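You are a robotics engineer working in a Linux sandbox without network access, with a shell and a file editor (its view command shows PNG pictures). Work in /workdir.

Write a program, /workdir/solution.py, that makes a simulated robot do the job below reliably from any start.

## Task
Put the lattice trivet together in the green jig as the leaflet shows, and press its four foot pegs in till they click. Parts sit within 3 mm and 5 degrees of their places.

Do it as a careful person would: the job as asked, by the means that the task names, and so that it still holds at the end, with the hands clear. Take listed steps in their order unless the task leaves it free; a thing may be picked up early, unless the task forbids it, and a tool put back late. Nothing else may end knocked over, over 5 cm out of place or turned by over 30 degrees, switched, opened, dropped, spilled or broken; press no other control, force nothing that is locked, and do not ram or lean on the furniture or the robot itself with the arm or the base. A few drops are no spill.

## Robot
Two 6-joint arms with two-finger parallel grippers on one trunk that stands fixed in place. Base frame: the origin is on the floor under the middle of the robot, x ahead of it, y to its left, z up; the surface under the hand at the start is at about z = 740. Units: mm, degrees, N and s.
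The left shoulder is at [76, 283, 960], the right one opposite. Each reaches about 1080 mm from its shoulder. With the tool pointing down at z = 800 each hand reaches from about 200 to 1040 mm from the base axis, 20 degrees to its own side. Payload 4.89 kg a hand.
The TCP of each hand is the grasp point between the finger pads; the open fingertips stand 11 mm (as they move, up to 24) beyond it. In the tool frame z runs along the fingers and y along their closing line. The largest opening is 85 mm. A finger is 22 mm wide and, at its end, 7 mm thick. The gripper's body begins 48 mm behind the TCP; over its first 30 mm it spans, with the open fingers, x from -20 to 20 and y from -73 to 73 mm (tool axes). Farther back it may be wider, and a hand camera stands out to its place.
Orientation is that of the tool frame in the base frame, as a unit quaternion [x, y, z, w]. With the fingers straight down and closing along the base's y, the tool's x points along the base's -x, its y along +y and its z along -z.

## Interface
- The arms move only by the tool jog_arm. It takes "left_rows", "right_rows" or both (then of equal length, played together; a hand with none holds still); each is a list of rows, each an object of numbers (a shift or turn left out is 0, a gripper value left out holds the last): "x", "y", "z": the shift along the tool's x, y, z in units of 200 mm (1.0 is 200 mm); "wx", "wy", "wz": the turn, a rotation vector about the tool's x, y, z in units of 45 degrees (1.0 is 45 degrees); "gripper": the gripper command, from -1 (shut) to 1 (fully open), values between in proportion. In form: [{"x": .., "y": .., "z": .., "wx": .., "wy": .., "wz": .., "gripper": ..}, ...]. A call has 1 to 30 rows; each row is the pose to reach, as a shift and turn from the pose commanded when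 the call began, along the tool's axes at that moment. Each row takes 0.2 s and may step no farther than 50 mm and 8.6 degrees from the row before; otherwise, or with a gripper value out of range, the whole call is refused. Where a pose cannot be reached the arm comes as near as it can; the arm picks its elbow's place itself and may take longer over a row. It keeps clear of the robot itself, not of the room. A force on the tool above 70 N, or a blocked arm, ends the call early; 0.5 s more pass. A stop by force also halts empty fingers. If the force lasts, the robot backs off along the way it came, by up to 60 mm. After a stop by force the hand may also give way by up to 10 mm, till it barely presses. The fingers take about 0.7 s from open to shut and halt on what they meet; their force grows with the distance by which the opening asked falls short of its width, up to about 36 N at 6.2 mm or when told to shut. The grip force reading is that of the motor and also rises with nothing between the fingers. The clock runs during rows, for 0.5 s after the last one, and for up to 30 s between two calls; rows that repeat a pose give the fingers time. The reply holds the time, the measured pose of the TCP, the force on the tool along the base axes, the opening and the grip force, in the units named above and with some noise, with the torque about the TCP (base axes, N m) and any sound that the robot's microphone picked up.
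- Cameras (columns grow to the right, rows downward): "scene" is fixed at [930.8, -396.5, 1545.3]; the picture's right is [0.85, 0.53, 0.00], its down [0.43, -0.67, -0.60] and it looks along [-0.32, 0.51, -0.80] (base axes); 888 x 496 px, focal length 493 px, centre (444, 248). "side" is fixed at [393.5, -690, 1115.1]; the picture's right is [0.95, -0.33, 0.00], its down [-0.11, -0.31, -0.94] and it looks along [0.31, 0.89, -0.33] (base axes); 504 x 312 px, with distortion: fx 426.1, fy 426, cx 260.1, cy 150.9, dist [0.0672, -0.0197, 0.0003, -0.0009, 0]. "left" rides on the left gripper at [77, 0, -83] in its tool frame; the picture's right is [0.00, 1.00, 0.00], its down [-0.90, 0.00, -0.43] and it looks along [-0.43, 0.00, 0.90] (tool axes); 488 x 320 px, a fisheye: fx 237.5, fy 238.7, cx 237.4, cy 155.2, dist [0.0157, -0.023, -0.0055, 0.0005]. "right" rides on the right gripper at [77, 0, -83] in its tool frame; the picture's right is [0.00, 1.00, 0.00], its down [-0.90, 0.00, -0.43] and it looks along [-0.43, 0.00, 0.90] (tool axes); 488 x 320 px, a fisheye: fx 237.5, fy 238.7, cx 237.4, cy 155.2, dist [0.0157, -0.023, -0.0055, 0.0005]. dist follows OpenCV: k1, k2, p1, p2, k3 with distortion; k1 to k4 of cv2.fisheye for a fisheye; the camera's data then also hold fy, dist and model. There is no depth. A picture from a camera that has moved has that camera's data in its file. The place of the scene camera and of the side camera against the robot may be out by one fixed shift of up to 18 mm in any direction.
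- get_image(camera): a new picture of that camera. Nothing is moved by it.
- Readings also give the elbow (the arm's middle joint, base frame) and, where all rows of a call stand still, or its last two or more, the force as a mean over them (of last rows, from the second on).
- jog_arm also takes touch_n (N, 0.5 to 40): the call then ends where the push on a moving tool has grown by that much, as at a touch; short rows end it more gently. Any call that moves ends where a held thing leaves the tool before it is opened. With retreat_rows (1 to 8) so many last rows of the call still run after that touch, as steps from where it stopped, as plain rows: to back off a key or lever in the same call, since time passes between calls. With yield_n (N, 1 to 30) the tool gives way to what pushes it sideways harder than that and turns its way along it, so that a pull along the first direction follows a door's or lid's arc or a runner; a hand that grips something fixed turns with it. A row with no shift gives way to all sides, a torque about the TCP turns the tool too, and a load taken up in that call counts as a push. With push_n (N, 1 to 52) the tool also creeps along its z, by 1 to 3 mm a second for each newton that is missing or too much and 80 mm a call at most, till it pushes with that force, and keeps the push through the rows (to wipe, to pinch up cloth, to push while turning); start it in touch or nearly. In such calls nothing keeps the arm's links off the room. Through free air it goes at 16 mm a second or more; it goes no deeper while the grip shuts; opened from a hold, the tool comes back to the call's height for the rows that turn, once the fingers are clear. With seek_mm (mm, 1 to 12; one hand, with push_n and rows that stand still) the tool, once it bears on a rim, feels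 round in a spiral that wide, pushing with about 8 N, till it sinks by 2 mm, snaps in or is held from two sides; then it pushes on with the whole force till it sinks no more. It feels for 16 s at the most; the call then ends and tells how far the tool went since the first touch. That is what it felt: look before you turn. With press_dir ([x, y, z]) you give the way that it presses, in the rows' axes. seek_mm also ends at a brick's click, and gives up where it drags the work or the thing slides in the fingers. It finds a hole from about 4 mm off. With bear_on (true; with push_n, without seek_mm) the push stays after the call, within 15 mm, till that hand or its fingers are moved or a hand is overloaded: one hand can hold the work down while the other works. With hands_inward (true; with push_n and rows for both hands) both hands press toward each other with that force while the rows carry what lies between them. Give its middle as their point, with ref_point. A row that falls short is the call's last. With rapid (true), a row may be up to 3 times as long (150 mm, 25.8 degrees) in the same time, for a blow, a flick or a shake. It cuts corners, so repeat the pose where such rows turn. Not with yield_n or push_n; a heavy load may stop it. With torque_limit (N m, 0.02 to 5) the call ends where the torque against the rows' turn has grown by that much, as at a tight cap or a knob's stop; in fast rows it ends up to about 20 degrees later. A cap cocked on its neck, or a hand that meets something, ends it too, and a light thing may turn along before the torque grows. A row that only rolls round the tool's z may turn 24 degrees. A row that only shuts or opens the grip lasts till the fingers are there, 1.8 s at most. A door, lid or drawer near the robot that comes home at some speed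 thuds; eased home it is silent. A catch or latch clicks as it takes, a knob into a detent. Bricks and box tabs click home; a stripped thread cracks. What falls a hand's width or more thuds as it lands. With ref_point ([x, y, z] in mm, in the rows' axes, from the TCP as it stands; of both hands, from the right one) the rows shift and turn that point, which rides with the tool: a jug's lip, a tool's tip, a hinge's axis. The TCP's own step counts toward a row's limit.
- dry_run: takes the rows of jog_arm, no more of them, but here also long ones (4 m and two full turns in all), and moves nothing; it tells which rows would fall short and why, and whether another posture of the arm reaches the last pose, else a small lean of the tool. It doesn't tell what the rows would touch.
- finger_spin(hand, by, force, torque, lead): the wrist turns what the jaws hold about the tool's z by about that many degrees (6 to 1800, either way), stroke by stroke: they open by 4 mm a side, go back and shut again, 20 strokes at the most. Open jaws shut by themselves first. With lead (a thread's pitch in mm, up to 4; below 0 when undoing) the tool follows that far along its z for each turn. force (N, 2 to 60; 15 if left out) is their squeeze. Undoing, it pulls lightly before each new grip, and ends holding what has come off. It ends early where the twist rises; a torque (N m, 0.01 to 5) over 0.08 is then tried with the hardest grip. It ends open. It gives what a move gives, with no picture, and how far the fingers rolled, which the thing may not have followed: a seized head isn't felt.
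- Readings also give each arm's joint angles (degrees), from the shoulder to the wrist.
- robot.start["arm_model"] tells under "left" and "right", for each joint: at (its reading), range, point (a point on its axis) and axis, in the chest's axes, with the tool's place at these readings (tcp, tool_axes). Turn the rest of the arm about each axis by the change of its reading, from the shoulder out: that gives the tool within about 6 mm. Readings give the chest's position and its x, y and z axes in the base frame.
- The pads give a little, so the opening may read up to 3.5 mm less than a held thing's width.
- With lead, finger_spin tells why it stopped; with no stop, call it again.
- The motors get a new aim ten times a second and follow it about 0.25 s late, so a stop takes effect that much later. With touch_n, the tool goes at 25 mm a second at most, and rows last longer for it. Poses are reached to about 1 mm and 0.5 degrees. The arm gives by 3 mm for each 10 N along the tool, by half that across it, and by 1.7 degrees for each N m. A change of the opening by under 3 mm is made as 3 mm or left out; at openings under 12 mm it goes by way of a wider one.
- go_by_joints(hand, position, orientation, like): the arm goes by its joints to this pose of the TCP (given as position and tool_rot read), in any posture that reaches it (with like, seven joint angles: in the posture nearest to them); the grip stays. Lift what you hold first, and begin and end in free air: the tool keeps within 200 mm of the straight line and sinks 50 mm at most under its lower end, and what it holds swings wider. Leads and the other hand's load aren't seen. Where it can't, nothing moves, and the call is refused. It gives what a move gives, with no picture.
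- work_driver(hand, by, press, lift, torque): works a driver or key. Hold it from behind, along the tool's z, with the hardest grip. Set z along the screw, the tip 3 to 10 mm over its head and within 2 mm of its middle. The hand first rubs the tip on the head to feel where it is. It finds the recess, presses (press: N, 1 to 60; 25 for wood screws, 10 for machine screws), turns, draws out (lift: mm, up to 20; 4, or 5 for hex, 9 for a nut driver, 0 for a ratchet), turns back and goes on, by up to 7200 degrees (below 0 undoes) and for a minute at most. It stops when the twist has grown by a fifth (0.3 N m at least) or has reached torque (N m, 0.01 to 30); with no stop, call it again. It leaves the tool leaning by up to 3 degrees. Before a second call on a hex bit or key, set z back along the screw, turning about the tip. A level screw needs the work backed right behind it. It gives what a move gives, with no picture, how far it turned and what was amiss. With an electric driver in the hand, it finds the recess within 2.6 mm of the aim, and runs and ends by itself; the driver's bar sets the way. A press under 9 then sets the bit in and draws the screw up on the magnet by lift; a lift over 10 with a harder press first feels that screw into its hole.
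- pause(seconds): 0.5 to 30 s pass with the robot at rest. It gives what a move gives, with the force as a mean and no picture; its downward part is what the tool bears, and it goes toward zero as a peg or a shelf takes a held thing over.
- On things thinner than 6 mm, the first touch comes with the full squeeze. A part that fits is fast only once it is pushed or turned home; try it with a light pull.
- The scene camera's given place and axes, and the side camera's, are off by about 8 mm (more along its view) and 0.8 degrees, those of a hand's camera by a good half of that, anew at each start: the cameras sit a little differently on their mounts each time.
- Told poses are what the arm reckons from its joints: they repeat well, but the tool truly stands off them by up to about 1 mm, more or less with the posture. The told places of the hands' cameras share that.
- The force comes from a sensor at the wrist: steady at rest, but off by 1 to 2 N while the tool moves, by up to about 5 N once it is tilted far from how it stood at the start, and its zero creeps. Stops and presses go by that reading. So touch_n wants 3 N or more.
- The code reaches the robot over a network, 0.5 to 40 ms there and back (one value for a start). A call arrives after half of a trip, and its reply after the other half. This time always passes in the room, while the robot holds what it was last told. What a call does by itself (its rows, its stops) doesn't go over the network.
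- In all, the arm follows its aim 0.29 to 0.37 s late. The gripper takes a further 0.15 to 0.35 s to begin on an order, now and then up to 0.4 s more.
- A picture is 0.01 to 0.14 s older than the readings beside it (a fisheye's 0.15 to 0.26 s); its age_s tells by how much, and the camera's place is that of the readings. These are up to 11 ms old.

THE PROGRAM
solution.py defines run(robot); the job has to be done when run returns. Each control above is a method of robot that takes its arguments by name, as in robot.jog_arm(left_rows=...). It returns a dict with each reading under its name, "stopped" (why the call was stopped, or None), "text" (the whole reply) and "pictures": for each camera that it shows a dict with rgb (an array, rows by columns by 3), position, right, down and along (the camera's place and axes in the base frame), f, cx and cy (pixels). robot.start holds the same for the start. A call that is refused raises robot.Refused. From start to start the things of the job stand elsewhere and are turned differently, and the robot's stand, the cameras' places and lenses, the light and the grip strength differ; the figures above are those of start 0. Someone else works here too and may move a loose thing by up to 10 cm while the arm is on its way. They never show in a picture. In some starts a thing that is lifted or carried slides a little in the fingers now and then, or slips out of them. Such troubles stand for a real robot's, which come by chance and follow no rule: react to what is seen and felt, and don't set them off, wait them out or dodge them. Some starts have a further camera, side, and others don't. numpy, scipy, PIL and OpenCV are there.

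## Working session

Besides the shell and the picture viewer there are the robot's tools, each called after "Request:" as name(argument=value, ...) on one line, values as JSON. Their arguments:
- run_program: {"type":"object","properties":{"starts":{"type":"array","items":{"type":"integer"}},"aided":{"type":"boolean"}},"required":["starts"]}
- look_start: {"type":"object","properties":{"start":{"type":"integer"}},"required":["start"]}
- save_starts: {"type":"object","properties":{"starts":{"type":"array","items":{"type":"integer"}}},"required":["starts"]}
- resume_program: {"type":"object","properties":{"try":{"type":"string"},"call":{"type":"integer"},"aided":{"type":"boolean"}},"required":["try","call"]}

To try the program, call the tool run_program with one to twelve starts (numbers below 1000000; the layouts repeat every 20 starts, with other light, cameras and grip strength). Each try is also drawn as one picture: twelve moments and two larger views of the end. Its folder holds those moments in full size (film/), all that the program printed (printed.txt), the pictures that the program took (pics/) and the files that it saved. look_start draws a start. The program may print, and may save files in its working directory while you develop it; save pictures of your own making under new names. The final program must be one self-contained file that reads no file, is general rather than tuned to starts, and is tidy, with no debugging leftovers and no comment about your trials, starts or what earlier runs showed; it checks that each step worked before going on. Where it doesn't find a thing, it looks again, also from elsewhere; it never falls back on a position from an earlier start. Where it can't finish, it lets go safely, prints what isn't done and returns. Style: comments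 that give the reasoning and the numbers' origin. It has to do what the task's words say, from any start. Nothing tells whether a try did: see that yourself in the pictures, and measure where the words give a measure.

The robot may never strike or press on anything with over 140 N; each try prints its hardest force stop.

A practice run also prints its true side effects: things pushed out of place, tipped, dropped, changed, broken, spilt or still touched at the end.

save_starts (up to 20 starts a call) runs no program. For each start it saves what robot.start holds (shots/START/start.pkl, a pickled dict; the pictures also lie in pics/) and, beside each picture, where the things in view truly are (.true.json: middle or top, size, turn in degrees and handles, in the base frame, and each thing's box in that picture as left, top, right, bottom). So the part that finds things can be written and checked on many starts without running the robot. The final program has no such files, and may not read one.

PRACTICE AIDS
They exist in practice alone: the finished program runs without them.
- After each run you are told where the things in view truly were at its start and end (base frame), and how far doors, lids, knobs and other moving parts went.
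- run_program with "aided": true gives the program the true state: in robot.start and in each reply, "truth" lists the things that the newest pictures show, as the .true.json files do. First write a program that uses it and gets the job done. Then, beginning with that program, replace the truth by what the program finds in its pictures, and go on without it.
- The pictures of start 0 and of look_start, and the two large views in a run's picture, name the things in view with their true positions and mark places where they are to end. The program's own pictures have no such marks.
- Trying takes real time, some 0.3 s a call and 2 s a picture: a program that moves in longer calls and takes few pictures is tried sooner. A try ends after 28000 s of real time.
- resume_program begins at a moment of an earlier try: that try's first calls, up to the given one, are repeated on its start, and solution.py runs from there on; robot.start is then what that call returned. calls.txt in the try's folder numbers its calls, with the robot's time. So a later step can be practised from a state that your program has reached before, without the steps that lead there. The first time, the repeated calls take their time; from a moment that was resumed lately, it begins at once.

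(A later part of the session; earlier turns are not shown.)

```bash
cd /workdir; sed -n 1,470p solution.py
```

```text
"""Put the lattice trivet together in its jig and press the four foot pegs in.

The leaflet's order: drilled walnut slats into the outer grooves, notches up;
plain walnut slats into the inner ones; plain maple slats across the inner
notches, notches down; drilled maple slats across the outer ones; a peg into
each corner.

The parts fit with about 0.5 mm to spare on a side, less than the arms and the
cameras are true to. So the program keeps a model of the kit, draws it as a
hand camera should see it, and shifts each part until its edges lie on those in
the picture. A held part and its place are measured in the same picture, where
the camera's error cancels. Touch then tells whether the part went in.

Units are mm, degrees and N.
"""
import copy
import functools
import itertools

import cv2
import numpy as np
from scipy.optimize import least_squares
from scipy.spatial.transform import Rotation


# ------------------------------------------------------------------ geometry

def turn(x=0.0, y=0.0, z=0.0):
    """The matrix of a rotation vector."""
    return cv2.Rodrigues(np.radians([x, y, z]))[0]


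def turn_of(matrix):
    """The rotation vector of a matrix."""
    return Rotation.from_matrix(matrix).as_rotvec(degrees=True)


def wrap(angle, period=360):
    return (angle + period / 2) % period - period / 2


class Pose:
    """A frame: a @ b chains two, and calling one maps points out of it."""

    def __init__(self, p=(0, 0, 0), R=np.eye(3)):
        self.p, self.R = np.array(p, float), np.array(R, float)

    def __matmul__(self, other):
        return Pose(self(other.p), self.R @ other.R)

    def __call__(self, points):
        return np.asarray(points, float) @ self.R.T + self.p

    def inv(self):
        return Pose(-self.R.T @ self.p, self.R.T)

    def vector(self):
        return np.r_[self.p, turn_of(self.R)]

    def nudged(self, vector):
        """Shifted and turned along its own axes."""
        return self @ Pose(vector[:3], turn(*vector[3:]))

    def turned(self, x=0.0, y=0.0, z=0.0):
        return self @ Pose(R=turn(x, y, z))

    def raised(self, dz):
        return Pose(self.p + (0, 0, dz), self.R)

    def backed(self, far):
        """A tool's pose, drawn back along its fingers."""
        return self @ Pose((0, 0, -far))

    def yaw(self):
        return np.degrees(np.arctan2(self.R[1, 0], self.R[0, 0]))

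    def levelled(self, z):
        """Upright, with the same heading, at height z."""
        return Pose((*self.p[:2], z), turn(z=self.yaw()))


DOWN = np.diag([-1.0, 1.0, -1.0])       # fingers down, camera toward the robot


def attitude(yaw=0.0, lean=0.0, roll=0.0):
    """A tool's orientation. A lean above 0 lowers the camera's side."""
    return turn(z=yaw) @ turn(roll, -lean) @ DOWN


def angles_of(R):
    """The yaw, lean and roll that `attitude` takes to give R."""
    q = Rotation.from_matrix(R @ DOWN).as_quat()
    yaw = wrap(2 * np.degrees(np.arctan2(q[2], q[3])))
    tilt = turn_of(turn(z=-yaw) @ R @ DOWN)
    return np.array([yaw, -tilt[1], tilt[0]])


def between(a, b, shares):
    """Tool poses from a to b. The yaw never passes 180, where the wrist ends."""
    first, last = angles_of(a.R), angles_of(b.R)
    return [Pose(a.p + t * (b.p - a.p), attitude(*(first + t * (last - first))))
            for t in shares]


def grid(*axes):
    return np.array(list(itertools.product(*axes)), float)


# ------------------------------------------------------------------- the kit
# Sizes are those of the kit's parts, measured in close pictures of them.

PITCH = 46.0                                    # from one groove or notch to the next
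LINES = PITCH * np.array([-1.5, -0.5, 0.5, 1.5])
LENGTH, WIDTH, HEIGHT = 180.0, 18.0, 20.0       # a slat
NOTCH, HOLE = 19.2, 4.5                         # notch's width, hole's radius
JIG, JIG_HEIGHT = 197.6, 13.0
GROOVE_LENGTH, GROOVE_WIDTH, GROOVE_DEPTH = 181.0, 18.9, 4.7
HEAD, HEAD_HEIGHT = 7.8, 12.0                   # a peg's head: radius, height
STEM, STEM_LENGTH = 4.0, 17.0
BOARD_X, BOARD_Y = (-118, 202), (-390, 390)     # the kit's board, from the jig
BOARD_HEIGHT, RACK_HEIGHT = 19.0, 14.0
LEAFLET = 220.0                                 # its foot stands just beyond this x
RACKED = 23.0                                   # a racked peg's head over the board
TABLE = 740.0                                   # roughly; the task gives it

# Places in the jig's frame, whose origin is the middle of its top. A slat's
# origin is its middle, with x along it; a peg's is the middle of its head.
SLAT_Z = HEIGHT / 2 - GROOVE_DEPTH
PEG_Z = SLAT_Z + HEIGHT / 2 + HEAD_HEIGHT / 2
STEPS = (
    [('walnut', abs(x) > PITCH, Pose((x, 0, SLAT_Z), turn(z=90))) for x in LINES[[0, 3, 1, 2]]]
    + [('maple', abs(y) > PITCH, Pose((0, y, SLAT_Z))) for y in LINES[[2, 1, 3, 0]]]
    + [('peg', False, Pose((x, y, PEG_Z))) for y in LINES[[0, 3]] for x in LINES[[3, 0]]])

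# How far above its seat each kind of part first meets the rim of its place,
# and from how far above it the place surely guides it.
ENTRY = {'walnut': GROOVE_DEPTH, 'maple': HEIGHT, 'peg': STEM_LENGTH}
GUIDED = {'walnut': 3, 'maple': 5, 'peg': 11}

# The colour of a top face, and how bright a side face is beside it. A slat's sides are lit
# by the board, which makes them redder.
COLOURS = {'board': ((165, 138, 102), 0.6),
           'jig': ((80, 122, 96), 0.3),
           'walnut': ((76, 53, 44), (0.47, 0.4, 0.35)),
           'maple': ((235, 227, 198), (0.53, 0.47, 0.41)),
           'peg': ((130, 84, 38), 1.0),
           'rack': ((195, 168, 120), 0.55),
           'batten': ((195, 168, 120), 0.55),
           'hand': ((25, 25, 25), 1.0),
           'leaflet': ((200, 190, 180), 1.0)}


class Solid:
    """A box, or the upright cylinder in it. One that is only known roughly names its `mask`."""

    def __init__(self, x, y, z, cylinder=False, mask=None, holes=()):
        self.lo, self.hi = np.sort([x, y, z], axis=1).T.astype(float)
        self.cylinder, self.mask, self.holes = cylinder, mask, holes
        self.corners = grid(x, y, z)
        self.points = grid(*np.linspace(self.lo, self.hi, 4).T)


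def both(half):
    return -half, half


def lands(length, cut):
    """What is left of a length between four cuts."""
    edges = np.ravel([LINES - cut / 2, LINES + cut / 2], 'F')
    return np.r_[-length / 2, edges, length / 2].reshape(-1, 2)


@functools.lru_cache(None)
def shape(stuff, drilled):
    if stuff == 'jig':
        whole, top = both(JIG / 2), (-GROOVE_DEPTH, 0)
        solids = [Solid(whole, whole, (-JIG_HEIGHT, -GROOVE_DEPTH))]
        solids += [Solid(x, y, top)
                   for x, y in itertools.product(lands(GROOVE_LENGTH, GROOVE_WIDTH), repeat=2)]
        for side in both(1):
            rim = side * GROOVE_LENGTH / 2, side * JIG / 2
            solids += [Solid(whole, rim, top), Solid(rim, whole, top)]
            # The jig has 1.2 mm of play between four battens, so they say nothing of its place.
            batten, low = (side * 100, side * 112), (-JIG_HEIGHT, -5)
            solids += [Solid(batten, both(70), low, mask='batten'),
                       Solid(both(70), batten, low, mask='batten')]
        return solids
    if stuff == 'board':                        # in the jig's frame
        table = -JIG_HEIGHT - BOARD_HEIGHT
        # The leaflet is as pale as maple and pictures every part: mask whatever lies that way.
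        return [Solid(BOARD_X, BOARD_Y, (table, -JIG_HEIGHT)),
                Solid((LEAFLET, 1000), both(600), (table - 1, table), mask='leaflet')]
    if stuff == 'rack':                         # the piece of it round one peg
        return [Solid(both(12), both(25), (-RACK_HEIGHT, 0))]
    if stuff == 'peg':                          # both its ends are bevelled
        top, tip = HEAD_HEIGHT / 2, -HEAD_HEIGHT / 2 - STEM_LENGTH
        return [Solid(both(r), both(r), z, cylinder=True) for r, z in (
            (HEAD - 1.3, (top - 1, top)), (HEAD - 0.6, (top - 2, top - 1)), (HEAD, (-top, top - 2)),
            (STEM, (tip + 3, -top)), (STEM - 1.5, (tip, tip + 3)))]
    notched = HEIGHT / 2 if stuff == 'walnut' else -HEIGHT / 2
    spine = Solid(both(LENGTH / 2), both(WIDTH / 2), (-notched, 0),
                  holes=LINES[[0, 3]] if drilled else ())
    return [spine] + [Solid(x, both(WIDTH / 2), (0, notched)) for x in lands(LENGTH, NOTCH)]


class Part:
    """A thing of the model. `place` is its pose in the jig, once it is seated."""

    def __init__(self, stuff, pose):
        self.stuff, self.pose, self.place = stuff, pose, None
        self.drilled, self.holes_seen = False, 0.0      # the verdict, and the evidence for it
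        self.found_twice = False                        # a search showed it where it was before

    @property
    def solids(self):
        return shape(self.stuff, self.drilled)

    @property
    def name(self):
        return name_of(self.stuff, self.drilled)

    def outline(self):
        """Points round the part, in its own frame, no more than 10 mm apart."""
        if self.stuff != 'peg':
            return grid(np.linspace(*both(LENGTH / 2), 19), both(WIDTH / 2), both(HEIGHT / 2))
        ring = np.array([turn(z=a)[:, 0] for a in range(0, 360, 30)])
        top = HEAD_HEIGHT / 2
        return np.vstack([ring * r + (0, 0, z)
                          for r, z in ((HEAD, top), (HEAD, -top), (STEM, -top - STEM_LENGTH))])


def name_of(stuff, drilled):
    if stuff == 'peg':
        return 'foot peg'
    return f"{'drilled' if drilled else 'plain'} {stuff} slat"


# ------------------------------------------------------------------ the hand

FINGER, FINGER_THICKNESS = 22.0, 7.5


def tip_of(gap):
    """How far the fingertips stand beyond the TCP: they swing back as they open."""
    return float(np.interp(gap, [20, 45, 65, 85], [24, 22.5, 18, 11]))


class Hand:
    """The gripper as its own camera sees it, with a margin."""

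    stuff = 'hand'

    def __init__(self, pose, gap):
        self.pose, tip, half = pose, tip_of(gap), gap / 2
        self.solids = [Solid(both(30), both(45), (-90, -48), mask='hand')]
        for x, y, z in ((11, (half, half + 7.5), (tip - 38, tip)),
                        (9, (half + 5, half + 16), (tip - 40, tip - 8)),
                        (14, (half + 1, half + 30), (tip - 55, tip - 33)),
                        (20, (half * 0.6, half + 20), (-70, tip - 50)),
                        (14, (half + 15, half * 0.4 + 58), (-70, tip - 45))):
            self.solids += [Solid(both(x), side * np.array(y), z, mask='hand') for side in both(1)]


@functools.lru_cache(None)
def hand_points(gap):
    """Where the hand would touch something first, in the tool's frame."""
    tip, half = tip_of(gap), gap / 2
    across = np.linspace(*both(FINGER / 2), 5)
    pads = half, half + FINGER_THICKNESS
    one_side = np.vstack([
        grid(across, pads, (tip, tip - 10, tip - 20)),
        grid(across, [half + 15], [tip - 25]),                      # finger's back
        grid((-14, 0, 14), [half + 30], [tip - 42]),                # its joint
        grid((-20, 0, 20), [half * 0.3 + 60], (-60, -80)),          # the knuckle
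        grid((-38, 0, 38), (0, 38), (-95, -150)),                   # the body
        grid((-58,), (0, 20), (-83,)),                              # the box on its back
        [(x, y, z) for x, z in ((77, -79), (99, -90)) for y in (0, 14)]])       # the camera
    return np.vstack([one_side, one_side * (1, -1, 1)])


# -------------------------------------------------------------------- seeing

MASKED, NOBODY = 62, 63         # owners of a drawn pixel that are no part's index


class View:
    """One picture and the camera that took it."""

    ray_tables = {}

    def __init__(self, picture):
        self.rgb = np.asarray(picture['rgb'], np.float32)
        axes = np.array([picture[k] for k in ('right', 'down', 'along')], float).T
        u, _, vt = np.linalg.svd(axes)      # they are told rounded, so square them up
        self.pose = Pose(picture['position'], u @ vt)
        self.focal = np.array([picture['f'], picture.get('fy', picture['f'])])
        self.centre = np.array([picture['cx'], picture['cy']])
        # The lens, as a table of the picture's radius for each angle off its axis.
        k = np.r_[picture.get('dist', []), np.zeros(5)]
        self.angles = a = np.radians(np.linspace(0, 75, 1500))
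        if picture.get('model') == 'fisheye':
            radii = a * np.polyval(np.r_[k[3::-1], 1], a * a)
        else:
            radii = np.tan(a) * np.polyval([k[4], k[1], k[0], 1], np.tan(a) ** 2)
        self.radii = np.maximum.accumulate(radii)
        # Four jittered rays a pixel, so that drawn edges move by less than a pixel.
        lens = self.rgb.shape, *self.focal, *self.centre, *k
        if lens not in self.ray_tables:
            h, w = self.rgb.shape[:2]
            uv = np.dstack(np.meshgrid(np.arange(2 * w), np.arange(2 * h))) / 2 - 0.25
            uv += np.random.default_rng(0).uniform(-0.25, 0.25, uv.shape)
            self.ray_tables[lens] = self.rays(uv).astype(np.float32)
        self.fine_rays = self.ray_tables[lens]
        self.hand = []

    def project(self, points):
        q = (np.asarray(points, float) - self.pose.p) @ self.pose.R
        r = np.maximum(np.hypot(q[..., 0], q[..., 1]), 1e-9)
        radius = np.interp(np.arctan2(r, q[..., 2]), self.angles, self.radii, right=10)
        return q[..., :2] * (radius / r)[..., None] * self.focal + self.centre

    def rays(self, uv):
        m = (uv - self.centre) / self.focal
        r = np.maximum(np.linalg.norm(m, axis=-1), 1e-9)
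        a = np.interp(r, self.radii, self.angles)
        return np.concatenate([m * (np.sin(a) / r)[..., None], np.cos(a)[..., None]], -1)

    def lit(self):
        """The pixels inside the lens's image circle, which is dark from 57 degrees on."""
        return self.fine_rays[::2, ::2, 2] > np.cos(np.radians(55))

    def window(self, points, margin):
        """The part of the view round these points, or None where they are outside it."""
        uv, size = self.project(points), self.rgb.shape[1::-1]
        u0, v0 = np.clip(uv.min(0) - margin, 0, size).astype(int)
        u1, v1 = np.clip(uv.max(0) + margin, 0, size).astype(int)
        if min(u1 - u0, v1 - v0) < margin:
            return None
        cut = copy.copy(self)
        cut.rgb, cut.centre = self.rgb[v0:v1, u0:u1], self.centre - (u0, v0)
        cut.fine_rays = self.fine_rays[2 * v0:2 * v1, 2 * u0:2 * u1]
        return cut


def sample(image, uv, outside=None):
    uv = uv.astype(np.float32)
    border = cv2.BORDER_REPLICATE if outside is None else cv2.BORDER_CONSTANT
    return cv2.remap(image, uv[..., 0], uv[..., 1], cv2.INTER_LINEAR,
                     borderMode=border, borderValue=[outside or 0] * 3)


def hit(solid, eye, rays):
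    """Where rays enter a solid: how far, whether at all, and through which axis's face."""
    with np.errstate(divide='ignore', invalid='ignore'):
        slabs = [(np.float32(lo - e) / d, np.float32(hi - e) / d)
                 for lo, hi, e, d in zip(solid.lo, solid.hi, eye, rays)]
        near, far = [np.minimum(*t) for t in slabs], [np.maximum(*t) for t in slabs]
        if solid.cylinder:
            a, b = rays[0] ** 2 + rays[1] ** 2, eye[0] * rays[0] + eye[1] * rays[1]
            root = np.sqrt(b * b - a * (eye[0] ** 2 + eye[1] ** 2 - solid.hi[0] ** 2))
            near[0] = near[1] = (-b - root) / a
            far[0] = far[1] = (-b + root) / a
        t = np.maximum(np.maximum(near[0], near[1]), near[2])
        met = (t < np.minimum(np.minimum(far[0], far[1]), far[2])) & (t > 0)
    return t, met, np.where(t == near[2], 2, np.where(t == near[1], 1, 0))


def draw(view, parts):
    """The model as this view should show it; at twice the size, its depth and owners."""
    h, w = view.fine_rays.shape[:2]
    depth, owner = np.full((h, w), 2000, np.float32), np.full((h, w), NOBODY, np.int32)
    colour = np.tile(np.float32(COLOURS['board'][0]), (h, w, 1))
    for index, part in enumerate(parts + view.hand):
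        camera = part.pose.inv() @ view.pose
        eye = camera.p.astype(np.float32)
        uv = view.project(part.pose([solid.points for solid in part.solids])) * 2
        starts = np.clip(uv.min(1) - 8, 0, (w, h)).astype(int)
        ends = np.clip(uv.max(1) + 8, 0, (w, h)).astype(int)
        for solid, (u0, v0), (u1, v1) in zip(part.solids, starts, ends):
            if u0 >= u1 or v0 >= v1:
                continue
            area = np.s_[v0:v1, u0:u1]
            rays = cv2.split(cv2.transform(view.fine_rays[area], camera.R))
            t, met, axis = hit(solid, eye, rays)
            met &= t < depth[area]
            t, axis = t[met], axis[met]
            tint, side = COLOURS[solid.mask or part.stuff]
            shade = (side + np.subtract(1, side) * part.pose.R[2, :, None] ** 2)[axis]
            for x in solid.holes:
                off = np.hypot(eye[0] + t * rays[0][met] - x, eye[1] + t * rays[1][met])
                shade[(axis == 2) & (off < HOLE)] = 0.2
            depth[area][met], colour[area][met] = t, shade * tint
            owner[area][met] = MASKED if solid.mask else index
    return cv2.resize(colour, None, fx=0.5, fy=0.5, interpolation=cv2.INTER_AREA), depth, owner


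def usable(view, owner, depth=0, distance=0):
    """Pixels in the image circle that are 4 px clear of what is masked, or well in front of it."""
    masked = np.where(owner == MASKED, depth, np.inf)[::2, ::2].astype(np.float32)
    return view.lit() & (cv2.erode(masked, np.ones((9, 9))) > distance + 15)


def points_of(parts):
    return np.vstack([part.pose(solid.points) for part in parts for solid in part.solids])


def match_edges(view, wanted, others, reach):
    """Find the drawn edges of the wanted parts in the picture, within `reach` pixels.

    Gives the number of edge points, and for those found: the point in the room,
    the edge's normal, where it is seen, and which of its sides is the brighter.
    """
    view = view.window(points_of(wanted), reach + 14)
    if view is None:
        return 0, None
    drawn, depth, owner = draw(view, wanted + others)
    drawn = cv2.GaussianBlur(drawn, None, 0.9)              # about the lens's blur
    # An edge belongs to the nearest thing beside it. Depth and owner go into one number for that.
    nearest = cv2.erode((np.round(depth * 20) * 64 + owner).astype(np.float32), np.ones((5, 5)))
    distance, whose = np.divmod(nearest[::2, ::2].astype(np.int64), 64)
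    gx, gy = cv2.Sobel(drawn, -1, 1, 0) / 8, cv2.Sobel(drawn, -1, 0, 1) / 8
    xx, yy, xy = [cv2.blur(g.sum(2), (5, 5)) for g in (gx * gx, gy * gy, gx * gy)]
    power = np.sqrt((gx * gx + gy * gy).sum(2))
    no_corner = np.hypot(xx - yy, 2 * xy) > 0.75 * (xx + yy)
    edge = (power > 6) & no_corner & (whose < len(wanted))
    edge &= usable(view, owner, depth, distance / 20)
    v, u = np.add(np.nonzero(edge[5:-5, 5:-5]), 5)
    if not len(u):
        return 0, None
    angle = np.arctan2(2 * xy[v, u], xx[v, u] - yy[v, u]) / 2
    uv, normal = np.c_[u, v].astype(float), np.c_[np.cos(angle), np.sin(angle)]
    crest = sample(power, uv[:, None] + normal[:, None] * [[-1], [0], [1]]).argmax(1) == 1
    if not crest.any():
        return 0, None
    u, v, uv, normal = u[crest], v[crest], uv[crest], normal[crest]

    def slopes(image, count):
        """The colour's slope across each edge, in half-pixel steps.

        Shadows can turn a step in brightness round, but hardly one in hue, so that counts more.
        """
        line = uv[:, None] + normal[:, None] * (np.arange(-count - 1, count + 2) / 2)[:, None]
        along = normal[:, None, ::-1] * (1, -1)
        profile = sum(sample(image, line + step * along) for step in (-1, 0, 1)) / 3
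        slope, grey = profile[:, 2:] - profile[:, :-2], profile.mean(1, keepdims=True) + 1
        grey /= np.linalg.norm(grey, axis=2, keepdims=True)
        return slope - 0.7 * grey * (slope * grey).sum(2, keepdims=True)

    # Slide the drawn slope, dimmed to the light at that spot, along the one that is seen.
    half, steps = 6, 2 * reach
    light = cv2.GaussianBlur(view.rgb.sum(2), None, 7) / cv2.GaussianBlur(drawn.sum(2), None, 7)
    model = slopes(drawn, half) * light[v, u, None, None].clip(0.15, 2)
    seen = np.lib.stride_tricks.sliding_window_view(slopes(view.rgb, half + steps), 2 * half + 1, 1)
    taper = np.hanning(2 * half + 3)[1:-1, None].astype(np.float32)
    overlap = np.einsum('nscw,nwc->ns', seen, model * taper)
    size = np.sqrt((model * model * taper).sum((1, 2)))[:, None] + 1e-6
    energy = np.einsum('nscw,w->ns', seen * seen, taper[:, 0])
    likeness = overlap / size / np.sqrt(energy + (0.15 * size) ** 2)
    rank = likeness * (overlap / size ** 2).clip(1e-3, 1) ** 0.25       # faint edges count less
    best, each = rank[:, 1:-1].argmax(1) + 1, np.arange(len(uv))
    before, peak, after = (rank[each, best + step] for step in (-1, 0, 1))
    fine = np.clip((before - after) / np.minimum(2 * (before - 2 * peak + after), -1e-9), -1, 1)
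    found = (likeness[each, best] > 0.6) & (peak >= before) & (peak >= after)
    points = view.pose(view.rays(uv) * distance[v, u, None] / 20)
    goal = uv + normal * ((best - steps + fine) / 2)[:, None]
    # A straight edge runs along an axis of its part. A normal that is off that, as beside
    # a crossing edge, would seem to tell where the part lies along it. Of the axes that
    # pass within 17 degrees of the edge, the part's longest is the likeliest.
    runs = view.project(points[:, None] + wanted[0].pose.R.T) - uv[:, None]
    runs /= np.linalg.norm(runs, axis=2, keepdims=True) + 1e-9
```

```bash
cd /workdir; sed -n 470,900p solution.py
```

```text
    runs /= np.linalg.norm(runs, axis=2, keepdims=True) + 1e-9
    askew = np.einsum('nak,nk->na', runs, normal)
    passes = np.abs(askew) < 0.3
    extent = np.ptp(np.vstack([solid.corners for solid in wanted[0].solids]), axis=0)
    axis = each, (extent * passes).argmax(1)
    normal = normal - (askew * passes)[axis][:, None] * runs[axis]
    brighter = np.tanh(model[:, half].sum(1) / 10)
    return len(uv), (view, points[found], normal[found], goal[found], brighter[found])


def fit(views, scene, part, sigma, reaches, riders=(), axes=None):
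    """Move a part, and those riding on it, until their edges lie on the pictures'.

    `sigma` says how far it may be off now: three shifts and three turns along its
    own axes, or along `axes`. Gives the share of the edge points that end within 0.8 px.
    """
    wanted = [part, *riders]
    others = [other for other in scene if other not in wanted]
    start = part.pose if axes is None else Pose(part.pose.p, axes)
    seats = [start.inv() @ each.pose for each in wanted]
    # The seventh unknown is how far bright bleeds into dark, in pixels.
    sigma, x = np.r_[np.maximum(sigma, 1e-3), 0.3], np.zeros(7)
    for reach in reaches:
        counts, matches = zip(*[match_edges(view, wanted, others, reach) for view in views])
        edges = [(view, start.nudged(x[:6]).inv()(points), *rest)
                 for view, points, *rest in filter(None, matches)]
        if sum(len(edge[1]) for edge in edges) < 8:
            return 0.0

        def misses(x):
            pose = start.nudged(x[:6])
            return np.concatenate([
                ((view.project(pose(points)) - goal) * normal).sum(1) - x[6] * brighter
                for view, points, normal, goal, brighter in edges])

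        for scale in reach / np.array([2, 4, 6, 6]):        # ever stricter with strays
            miss = misses(x)
            slope = np.array([(misses(x + step) - miss) / 0.01 for step in np.eye(7) * 0.01])
            weight = 1 / (1 + (miss / scale) ** 2) / 1.5 ** 2       # 1.5 px: neighbours err alike
            x -= np.linalg.solve(slope * weight @ slope.T + np.diag(sigma ** -2),
                                 slope @ (weight * miss) + x / sigma ** 2)
        for each, seat in zip(wanted, seats):
            each.pose = start.nudged(x[:6]) @ seat
    return float((np.abs(misses(x)) < 0.8).sum() / sum(counts))


def looks_like(rgb, stuff):
    """From -1 (surely not) to 1, for each pixel.

    Colours are compared with the board's, as logarithms of ratios, which shadows
    change little. Each limit lies midway between the kit's materials and is
    divided by their spread.
    """
    log = np.log(cv2.GaussianBlur(rgb, None, 0.8) + 1) - np.log(np.float32(COLOURS['board'][0]))
    light = log[..., 1]
    red, blue = log[..., 0] - light, log[..., 2] - light
    # The table, and the board in bright light, are as pale as maple in shade. But they are wider.
    wide = cv2.morphologyEx(cv2.blur(blue - red, (5, 5)), cv2.MORPH_OPEN, np.ones((33, 33))).clip(0)
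    tests = {'jig': ((-0.25 - red) / 0.08, (0.33 - blue) / 0.08, (light + 1.8) / 0.3),
             'walnut': [(red + 0.4 * blue - 0.06) / 0.04],     # in the sun it is not even dark
             'maple': ((blue - red - wide - 0.1) / 0.05, (red + 0.36) / 0.05,
                       (light + 0.55) / 0.15),
             'peg': ((0.25 * light - blue - 0.12) / 0.1, (red + 0.06 * light - 0.11) / 0.04)}[stuff]
    return np.clip(np.min(tests, axis=0), -1, 1)


def unexplained(view, scene, stuff):
    """Like `looks_like`, but 0 where the view is blocked or the model has that stuff."""
    _, _, owner = draw(view, scene)
    theirs = np.isin(owner[::2, ::2], [i for i, part in enumerate(scene) if part.stuff == stuff])
    known = cv2.dilate(theirs.astype(np.uint8), np.ones((5, 5))) > 0
    seen = looks_like(view.rgb, stuff)
    return np.where(known, np.minimum(seen, 0), seen) * usable(view, owner)


def spots(views, scene, stuff, levels, middle, half, floor=None):
    """Where the views show something of that stuff and size which the model lacks.

    The views are laid onto level planes, where they agree only at the thing's own
    height, and searched with its footprint. Things look larger on lower planes, so
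    with a `floor` those too low to lie on it are left out. Gives the scores (1 is a perfect
    match) and poses of its top face, best first.
    """
    size, rim, yaws, cell = {'jig': ((JIG, JIG), 20, range(-45, 45, 3), 4.0),
                             'peg': ((12, 12), 10, (0,), 2.0)}.get(
        stuff, ((LENGTH, WIDTH), 10, range(-90, 90, 3), 2.0))
    x, y = np.meshgrid(*[np.arange(m - h, m + h, cell) for m, h in zip(middle, half)])
    maps = [unexplained(view, scene, stuff).astype(np.float32) for view in views]
    span = np.ceil((np.hypot(*size) / 2 + rim) / cell)
    near = np.dstack(np.meshgrid(*[np.arange(-span, span + 1) * cell] * 2))
    best, where = np.full(x.shape, -1.0), np.zeros((*x.shape, 2))
    for z in levels:
        plane = np.dstack([x, y, np.full_like(x, z)])
        laid = [sample(m, view.project(plane), outside=0) for m, view in zip(maps, views)]
        possible = floor is None or floor(plane) < z - 0.7 * size[1]
        plan = np.float32(np.sum(laid, axis=0) / np.maximum(np.count_nonzero(laid, axis=0), 1))
        for yaw in yaws:
            beyond = (np.abs(near @ turn(z=yaw)[:2, :2]) - np.divide(size, 2)).max(2)
            inside, round_it = beyond <= 0, (beyond > 3) & (beyond <= 3 + rim)
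            kernel = (2 * inside / inside.sum() - round_it / round_it.sum()) / 3
            score = cv2.filter2D(plan, -1, kernel, borderType=cv2.BORDER_CONSTANT)
            better = (score > best) & possible
            best[better], where[better] = score[better], (z, yaw)
    found = []
    while len(found) < 8 and best.max() > 0.1:
        at = np.unravel_index(best.argmax(), best.shape)
        pose = Pose((x[at], y[at], where[at][0]), turn(z=where[at][1]))
        found.append((best[at], pose))
        local = pose.inv()(np.dstack([x, y, np.zeros_like(x)]))[..., :2]
        best[(np.abs(local) < np.add(size, (0, 4)) * 0.75 + 6).all(2)] = -1
    return found


def mismatch(view, drawn, weight):
    """How badly a drawing fits the picture. No pixel counts more than its weight."""
    seen = cv2.GaussianBlur(view.rgb, None, 0.7)
    miss = np.log((seen + 8) / (cv2.GaussianBlur(drawn, None, 1.1) + 8))
    light = miss.mean(2)
    # Shadows change the light widely, and the hue only a little.
    shadow = cv2.blur(light * weight, (61, 61)) / (cv2.blur(weight, (61, 61)) + 1e-6)
    error = ((light - shadow) / 0.5) ** 2 + (((miss - light[..., None]) / 0.2) ** 2).sum(2)
    return (weight * error / (1 + error)).sum()


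def agreement(views, scene, part):
    """How much better the pictures are explained with the part in the model than without it.

    Gives that and the part's drawn area, in square mm a view. The first is about half
    the second where the part is there, and as far below 0 where it isn't.
    """
    others = [other for other in scene if other is not part]
    # Against a lamp, its gloss makes the dark walnut half as light again.
    glosses = (0, 0.5) if part.stuff == 'walnut' else [0]
    total = area = 0.0
    for view in views:
        view = view.window(points_of([part]), 14)
        if view is None:
            continue
        drawn, depth, owner = draw(view, [part] + others)
        if not np.any(owner == 0):
            continue
        pixel_area = np.median(depth[owner == 0]) ** 2 / view.focal.prod()
        weight = np.float32(usable(view, owner) * pixel_area)
        own = np.float32(owner[::2, ::2, None] == 0)
        total += mismatch(view, draw(view, others)[0], weight)
        total -= min(mismatch(view, drawn * (1 + gloss * own), weight) for gloss in glosses)
        area += (weight * own[..., 0]).sum()
    return total / len(views), area / len(views)


def follow(views, scene, part):
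    """Fit a loose part that may have been pushed, and give the support.

    One view says little of height and tilt, so only the place and heading are fitted.
    A slat's long edges fit wherever it lies along them, so a level one is also tried up to
    100 mm that way. It is moved only if both its edges and its faces then show better.
    """
    def settle(pose):
        part.pose = pose
        return fit(views, scene, part, (6, 6, 0, 0, 0, 3), (10, 4, 2), axes=np.eye(3)), part.pose

    def shown(pose):
        part.pose = pose
        return agreement(views, scene, part)[0]

    support, pose = settle(part.pose)
    if part.stuff != 'peg' and abs(pose.R[2, 0]) < 0.05:
        noise = 0.02 * agreement(views, scene, part)[1]
        slid = max((pose @ Pose((step * PITCH / 5, 0, 0)) for step in range(-11, 12)), key=shown)
        if shown(slid) > max(shown(pose), 0) + noise:
            support, pose = max((support, pose), settle(slid), key=lambda result: result[0])
    part.pose = pose
    return support


def hole_contrast(views, scene, slat):
    """How much darker the slat is where its holes would be than round them, as a logarithm.

    None where no view shows those spots.
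    """
    others = [other for other in scene if other is not slat]
    face = 0 if slat.stuff == 'walnut' else HEIGHT / 2      # a walnut's holes are in its notches
    ring = np.array([turn(z=a)[:, 0] for a in range(0, 360, 15)])
    discs = np.array([np.vstack([ring * r for r in radii]) for radii in ((1.5, 3), (6.2, 7.5))])
    contrasts, weights = [], []
    for view, x in itertools.product(views, LINES[[0, 3]]):
        points = slat.pose(discs + (x, 0, face))
        cut = view.window(points.reshape(-1, 3), 8)
        if cut is None:
            continue
        _, depth, owner = draw(cut, [slat] + others)
        uv, distance = cut.project(points), np.linalg.norm(points - cut.pose.p, axis=2)
        clear = (sample(usable(cut, owner).astype(np.float32), uv, outside=0) > 0.9) & (
            np.abs(sample(depth, uv * 2 + 0.5) - distance) < 2)
        if clear.mean(1).min() > 0.5:
            light = np.log(sample(cut.rgb.mean(2), uv) + 2)
            inner, outer = (row[ok].mean() for row, ok in zip(light, clear))
            contrasts.append(outer - inner)
            weights.append(distance.mean() ** -4)           # near views resolve it much better
    return float(np.average(contrasts, weights=weights)) if contrasts else None


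def fit_best(views, scene, part, guesses, sigma, reaches, axes=None):
    """Fit a part from each guess (a weight and a pose), keep the best, and give its support."""
    results = []
    for weight, part.pose in guesses:
        support = fit(views, scene, part, sigma, reaches, axes=axes)
        gain = max(agreement(views, scene, part)[0], 1) if len(guesses) > 1 else 1
        results.append((weight * support * gain, support, part.pose))
    _, support, part.pose = max(results, key=lambda result: result[0])
    return support
# -------------------------------------------------------------------- moving

RELEASED = 28       # an opening that lets go of a slat or a peg
AIR = 18            # how much wider than a part the jaws open to take it
CLEARANCE = 10      # under a carried part: enough if it sags, and only a short fall


class Trouble(Exception):
    """A step failed in a way that another try may mend."""


class Arm:
    """One arm with its gripper and camera. `load` is the part it holds, at `held` in its frame."""

    def __init__(self, robot, side):
        self.robot, self.side, self.sign = robot, side, 1 if side == 'left' else -1
        self.read(robot.start)
        self.partner = self.load = self.held = self.plumb = None
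        self.clicked, self.gripped = False, 0       # a peg's click was heard; the load's width
        self.camera = self.pose.inv() @ View(robot.start['pictures'][side]).pose
        self.gain = np.ones(3)          # the camera's white balance
        self.level = None               # the height of the jig's top, as this arm reckons it
        # Rows count from the commanded pose, which is never told, and the joints stick
        # about 0.5 mm off it. So it is reckoned here, and corrected by a running mean.
        self.aim, self.readings = self.pose, np.ones(6)
        model = robot.start['arm_model'][side]
        chest = Pose(robot.start['chest position'], np.transpose(robot.start['chest axes']))
        real = [i for i, axis in enumerate(model['axis']) if np.any(axis)]
        self.home, self.ranges = np.array(model['at'])[real], np.array(model['range'])[real]
        self.axes = np.array(model['axis'])[real] @ chest.R.T
        self.pivots = chest(model['point'])[real]
        self.home_tool = chest @ Pose(model['tcp'], np.transpose(model['tool_axes']))

    def read(self, reply):
        self.pose = Pose(reply[self.side + '_position'],
                         Rotation.from_quat(reply[self.side + '_tool_rot']).as_matrix())
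        self.gap = reply[self.side + '_finger_gap']

    def reaches(self, goal):
        """Whether the arm gets there in its first posture, with room in every joint."""
        # A grasp comes out 1 mm off its plan, which must not put the goal out of reach.
        leeway = 2 if self.load else 0
        if abs(angles_of(goal.R)[0]) > 135 + leeway:
            return False
        joints = self.home.astype(float)
        for aim in between(self.home_tool, goal, (0.25, 0.5, 0.75, 1, 1, 1, 1)):
            link, axes, pivots = Pose(), [], []
            for axis, pivot, angle in zip(self.axes, self.pivots, joints - self.home):
                axes.append(link.R @ axis)
                pivots.append(link(pivot))
                R = turn(*axis * angle)
                link = link @ Pose(pivot - R @ pivot, R)
            tool = link @ self.home_tool
            # Turns are weighed by the 300 mm from the wrist to the fingers.
            miss = np.r_[aim.p - tool.p, 300 * np.radians(turn_of(aim.R @ tool.R.T))]
            slope = np.c_[np.cross(axes, tool.p - pivots), 300 * np.array(axes)]
            joints += np.degrees(np.linalg.solve(slope @ slope.T + 100 * np.eye(6), slope @ miss))
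        room = np.minimum(joints - self.ranges[:, 0], self.ranges[:, 1] - joints)
        # A straight elbow (third joint) or a straight wrist (fifth) makes the arm sluggish.
        spare = room.min() - 6, joints[2] - 22, 65 - abs(abs(joints[4]) - 90)
        return np.linalg.norm(miss) < 2 and min(spare) > -leeway

    def play(self, poses, gap=None, touching=False, **options):
        """Go through these poses, one a row. Gives False where a touch ended that early."""
        for first in range(0, len(poses), 30):
            chunk = poses[first:first + 30]
            moves = [(self.aim.inv() @ pose).vector() / ([200] * 3 + [45] * 3) for pose in chunk]
            rows = [dict(zip(('x', 'y', 'z', 'wx', 'wy', 'wz'), move.tolist())) for move in moves]
            if gap is not None:
                rows[0]['gripper'] = gap / 42.5 - 1
            try:
                reply = self.robot.jog_arm(**{self.side + '_rows': rows}, **options)
            except self.robot.Refused as refusal:
                raise Trouble(f'a move was refused: {refusal}') from None
            self.read(reply)
            self.clicked |= 'snap' in str(reply.get('heard'))
            stopped = reply['stopped']
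            self.reckon(chunk, stopped, touching, options)
            lost = 'left the tool' in (stopped or '')       # this may be told a call late
            if self.load and (lost or self.gap < self.gripped / 2):
                name, self.load.pose = self.load.name, self.pose @ self.held
                self.load = None
                raise Trouble(f'the {name} slipped out of the fingers')
            if stopped and not options and not lost:
                raise Trouble(f'the arm was {stopped}')
            if stopped:
                return False
        return True

    def reckon(self, poses, stopped, touching, options):
        """Work out the commanded pose after a call."""
        if stopped and ('now the measured' in stopped or not options) or 'seek_mm' in options:
            self.aim, self.readings = self.pose, np.zeros(6)
        elif stopped or 'push_n' in options:                # those moves go straight down
            nearest = min(poses[::-1], key=lambda pose: np.linalg.norm(pose.p - self.pose.p))
            last = nearest if stopped else poses[-1]
            self.aim, self.readings[2] = last.raised(self.pose.p[2] - last.p[2]), 0
        elif touching:
            self.aim = poses[-1]
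        else:
            aim = poses[-1]
            off = np.r_[self.pose.p - aim.p, turn_of(self.pose.R @ aim.R.T)]
            self.readings = np.minimum(self.readings + 1, 8)
            self.readings[np.abs(off) > 2.5] = 1            # too far for sticking joints
            off /= self.readings
            self.aim = Pose(aim.p + off[:3], turn(*off[3:]) @ aim.R)

    def go(self, *goals, step=35.0, settle=1, **options):
        """Go straight from goal to goal, `step` mm and at most 7 degrees a row."""
        path = [self.aim]
        for goal in goals:
            far = np.linalg.norm(goal.p - path[-1].p) / step
            round_ = np.linalg.norm(angles_of(goal.R) - angles_of(path[-1].R)) / 7
            count = int(np.ceil(max(far, round_, 1)))
            path += between(path[-1], goal, np.arange(1, count + 1) / count)
        return self.play(path[1:] + path[-1:] * settle, **options)

    def feel(self, goal, force, step=1.5):
        """Creep toward a pose till the push has grown by `force`. Gives whether it did."""
        return not self.go(goal, step=step, settle=0, touching=True, touch_n=force)

    def bear(self, force, wiggle=0):
        """Press straight down, at rest or going round a spiral that wide and back."""
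        rows = [self.aim] * 3
        if wiggle:
            radii = wiggle * np.interp(np.arange(28), (0, 14, 20, 27), (0.3, 1, 1, 0))
            rows = [Pose(self.aim.p + turn(z=50 * i)[:, 0] * radius, self.aim.R)
                    for i, radius in enumerate(radii)] + rows[:2]
        self.play(rows, push_n=force, press_dir=(-self.aim.R[2]).tolist())

    def grip(self, gap):
        self.play([self.aim], gap=gap, touching=True)

    def take(self, part, tool):
        """Bring the open fingers round a part, and shut them."""
        self.go(tool.backed(24), step=8)
        if self.feel(tool, 8, step=4):
            raise Trouble(f'the fingers met something beside the {part.name}')
        self.grip(0)
        if self.gap < STEM:
            raise Trouble(f'the fingers missed the {part.name}')
        self.load, self.gripped = part, self.gap
        self.held = in_jaws(part, self.pose.inv() @ part.pose)
        up = self.pose.R[2]
        self.plumb = turn(y=np.degrees(np.arctan2(up[0], up[2])))

    def release(self, opening=RELEASED, back=30):
        """Ease off, open, and draw back along the fingers."""
        self.go(Pose((*self.aim.p[:2], self.pose.p[2] + 0.5), self.aim.R), touching=True)
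        if self.load:
            self.load.pose, self.load = self.pose @ self.held, None
        self.grip(opening)
        self.go(self.aim.backed(back), step=10)

    def park(self):
        """Draw back to this arm's own side, where the other can't meet it."""
        spot = Pose((450, 400 * self.sign, TABLE + 240), attitude())
        if np.linalg.norm(self.aim.p - spot.p) > 10:
            self.go(self.aim.raised(max(TABLE + 150 - self.aim.p[2], 0)), spot)

    def look(self):
        reply = self.robot.get_image(camera=self.side)
        view = View(reply['pictures'][self.side])
        view.pose = self.pose @ self.camera
        view.hand = [Hand(self.pose, self.gap)]
        if self.load:
            self.load.pose = self.pose @ self.held
        return view


class Floor:
    """How high the model stands at each spot, in 1 mm cells, grown sideways by `margin`."""

    HALF = 700

    def __init__(self, jig, parts, margin=0):
        self.jig, self.board = jig.pose, jig.pose.p[2] - JIG_HEIGHT
        self.corner = jig.pose.p[:2] - self.HALF
        self.map = np.full((2 * self.HALF,) * 2, self.board - BOARD_HEIGHT, np.float32)
        bodies = [part.pose(solid.corners) for part in parts for solid in part.solids]
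        for body in sorted(bodies, key=lambda corners: corners[:, 2].max()):
            hull = cv2.convexHull(np.round(body[:, :2] - self.corner).astype(np.int32))
            cv2.fillConvexPoly(self.map, hull, float(body[:, 2].max()))
        self.map = cv2.dilate(self.map, np.ones((2 * margin + 1,) * 2, np.uint8))

    def __call__(self, points):
        cells = np.round(points[..., :2] - self.corner).astype(int).clip(0, 2 * self.HALF - 1)
        # The leaflet leans back behind the board: keep off it with a slope steeper than its own.
        leaflet = self.board - BOARD_HEIGHT + 2 * (self.jig.inv()(points)[..., 0] - LEAFLET)
        return np.maximum(self.map[cells[..., 1], cells[..., 0]], leaflet)

    def clearance(self, points):
        return (points[..., 2] - self(points)).min(-1)

    def bear(self, slat, pose):
        """The pose in which a slat let down here would lie: on its two highest supports."""
        points = slat.outline()
        heights = (self(pose(points)) - pose(points)[:, 2]).reshape(-1, 4).max(1)
        x = points[::4, 0]
        slopes = (heights[x > 0] - heights[x < 0, None]) / (x[x > 0] - x[x < 0, None])
        middles = heights[x > 0] - slopes * x[x > 0]
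        pitch = np.degrees(np.arctan(slopes.flat[middles.argmax()]))
        pitched = turn(*np.cross(pose.R[:, 0], (0, 0, pitch))) @ pose.R
        return Pose(pose.p, pitched).raised(middles.max())

    def allows(self, tool):
        """Whether the wrist doesn't lean out over the board's ends, where a wall may stand."""
        tip, wrist = np.abs(self.jig.inv()(tool([(0, 0, 0), (0, 0, -300)]))[:, 1])
        return wrist < max(tip, BOARD_Y[1]) + 30


# ------------------------------------------------------------------ planning

def tilt_of(pose):
    return np.degrees(np.arccos(np.clip(pose.R[2, 2], -1, 1)))


def roll_of(pose):
    """How far a slat is rolled about its length; 0 is the way up that it is used."""
    return np.degrees(np.arctan2(pose.R[2, 1], pose.R[2, 2]))
```

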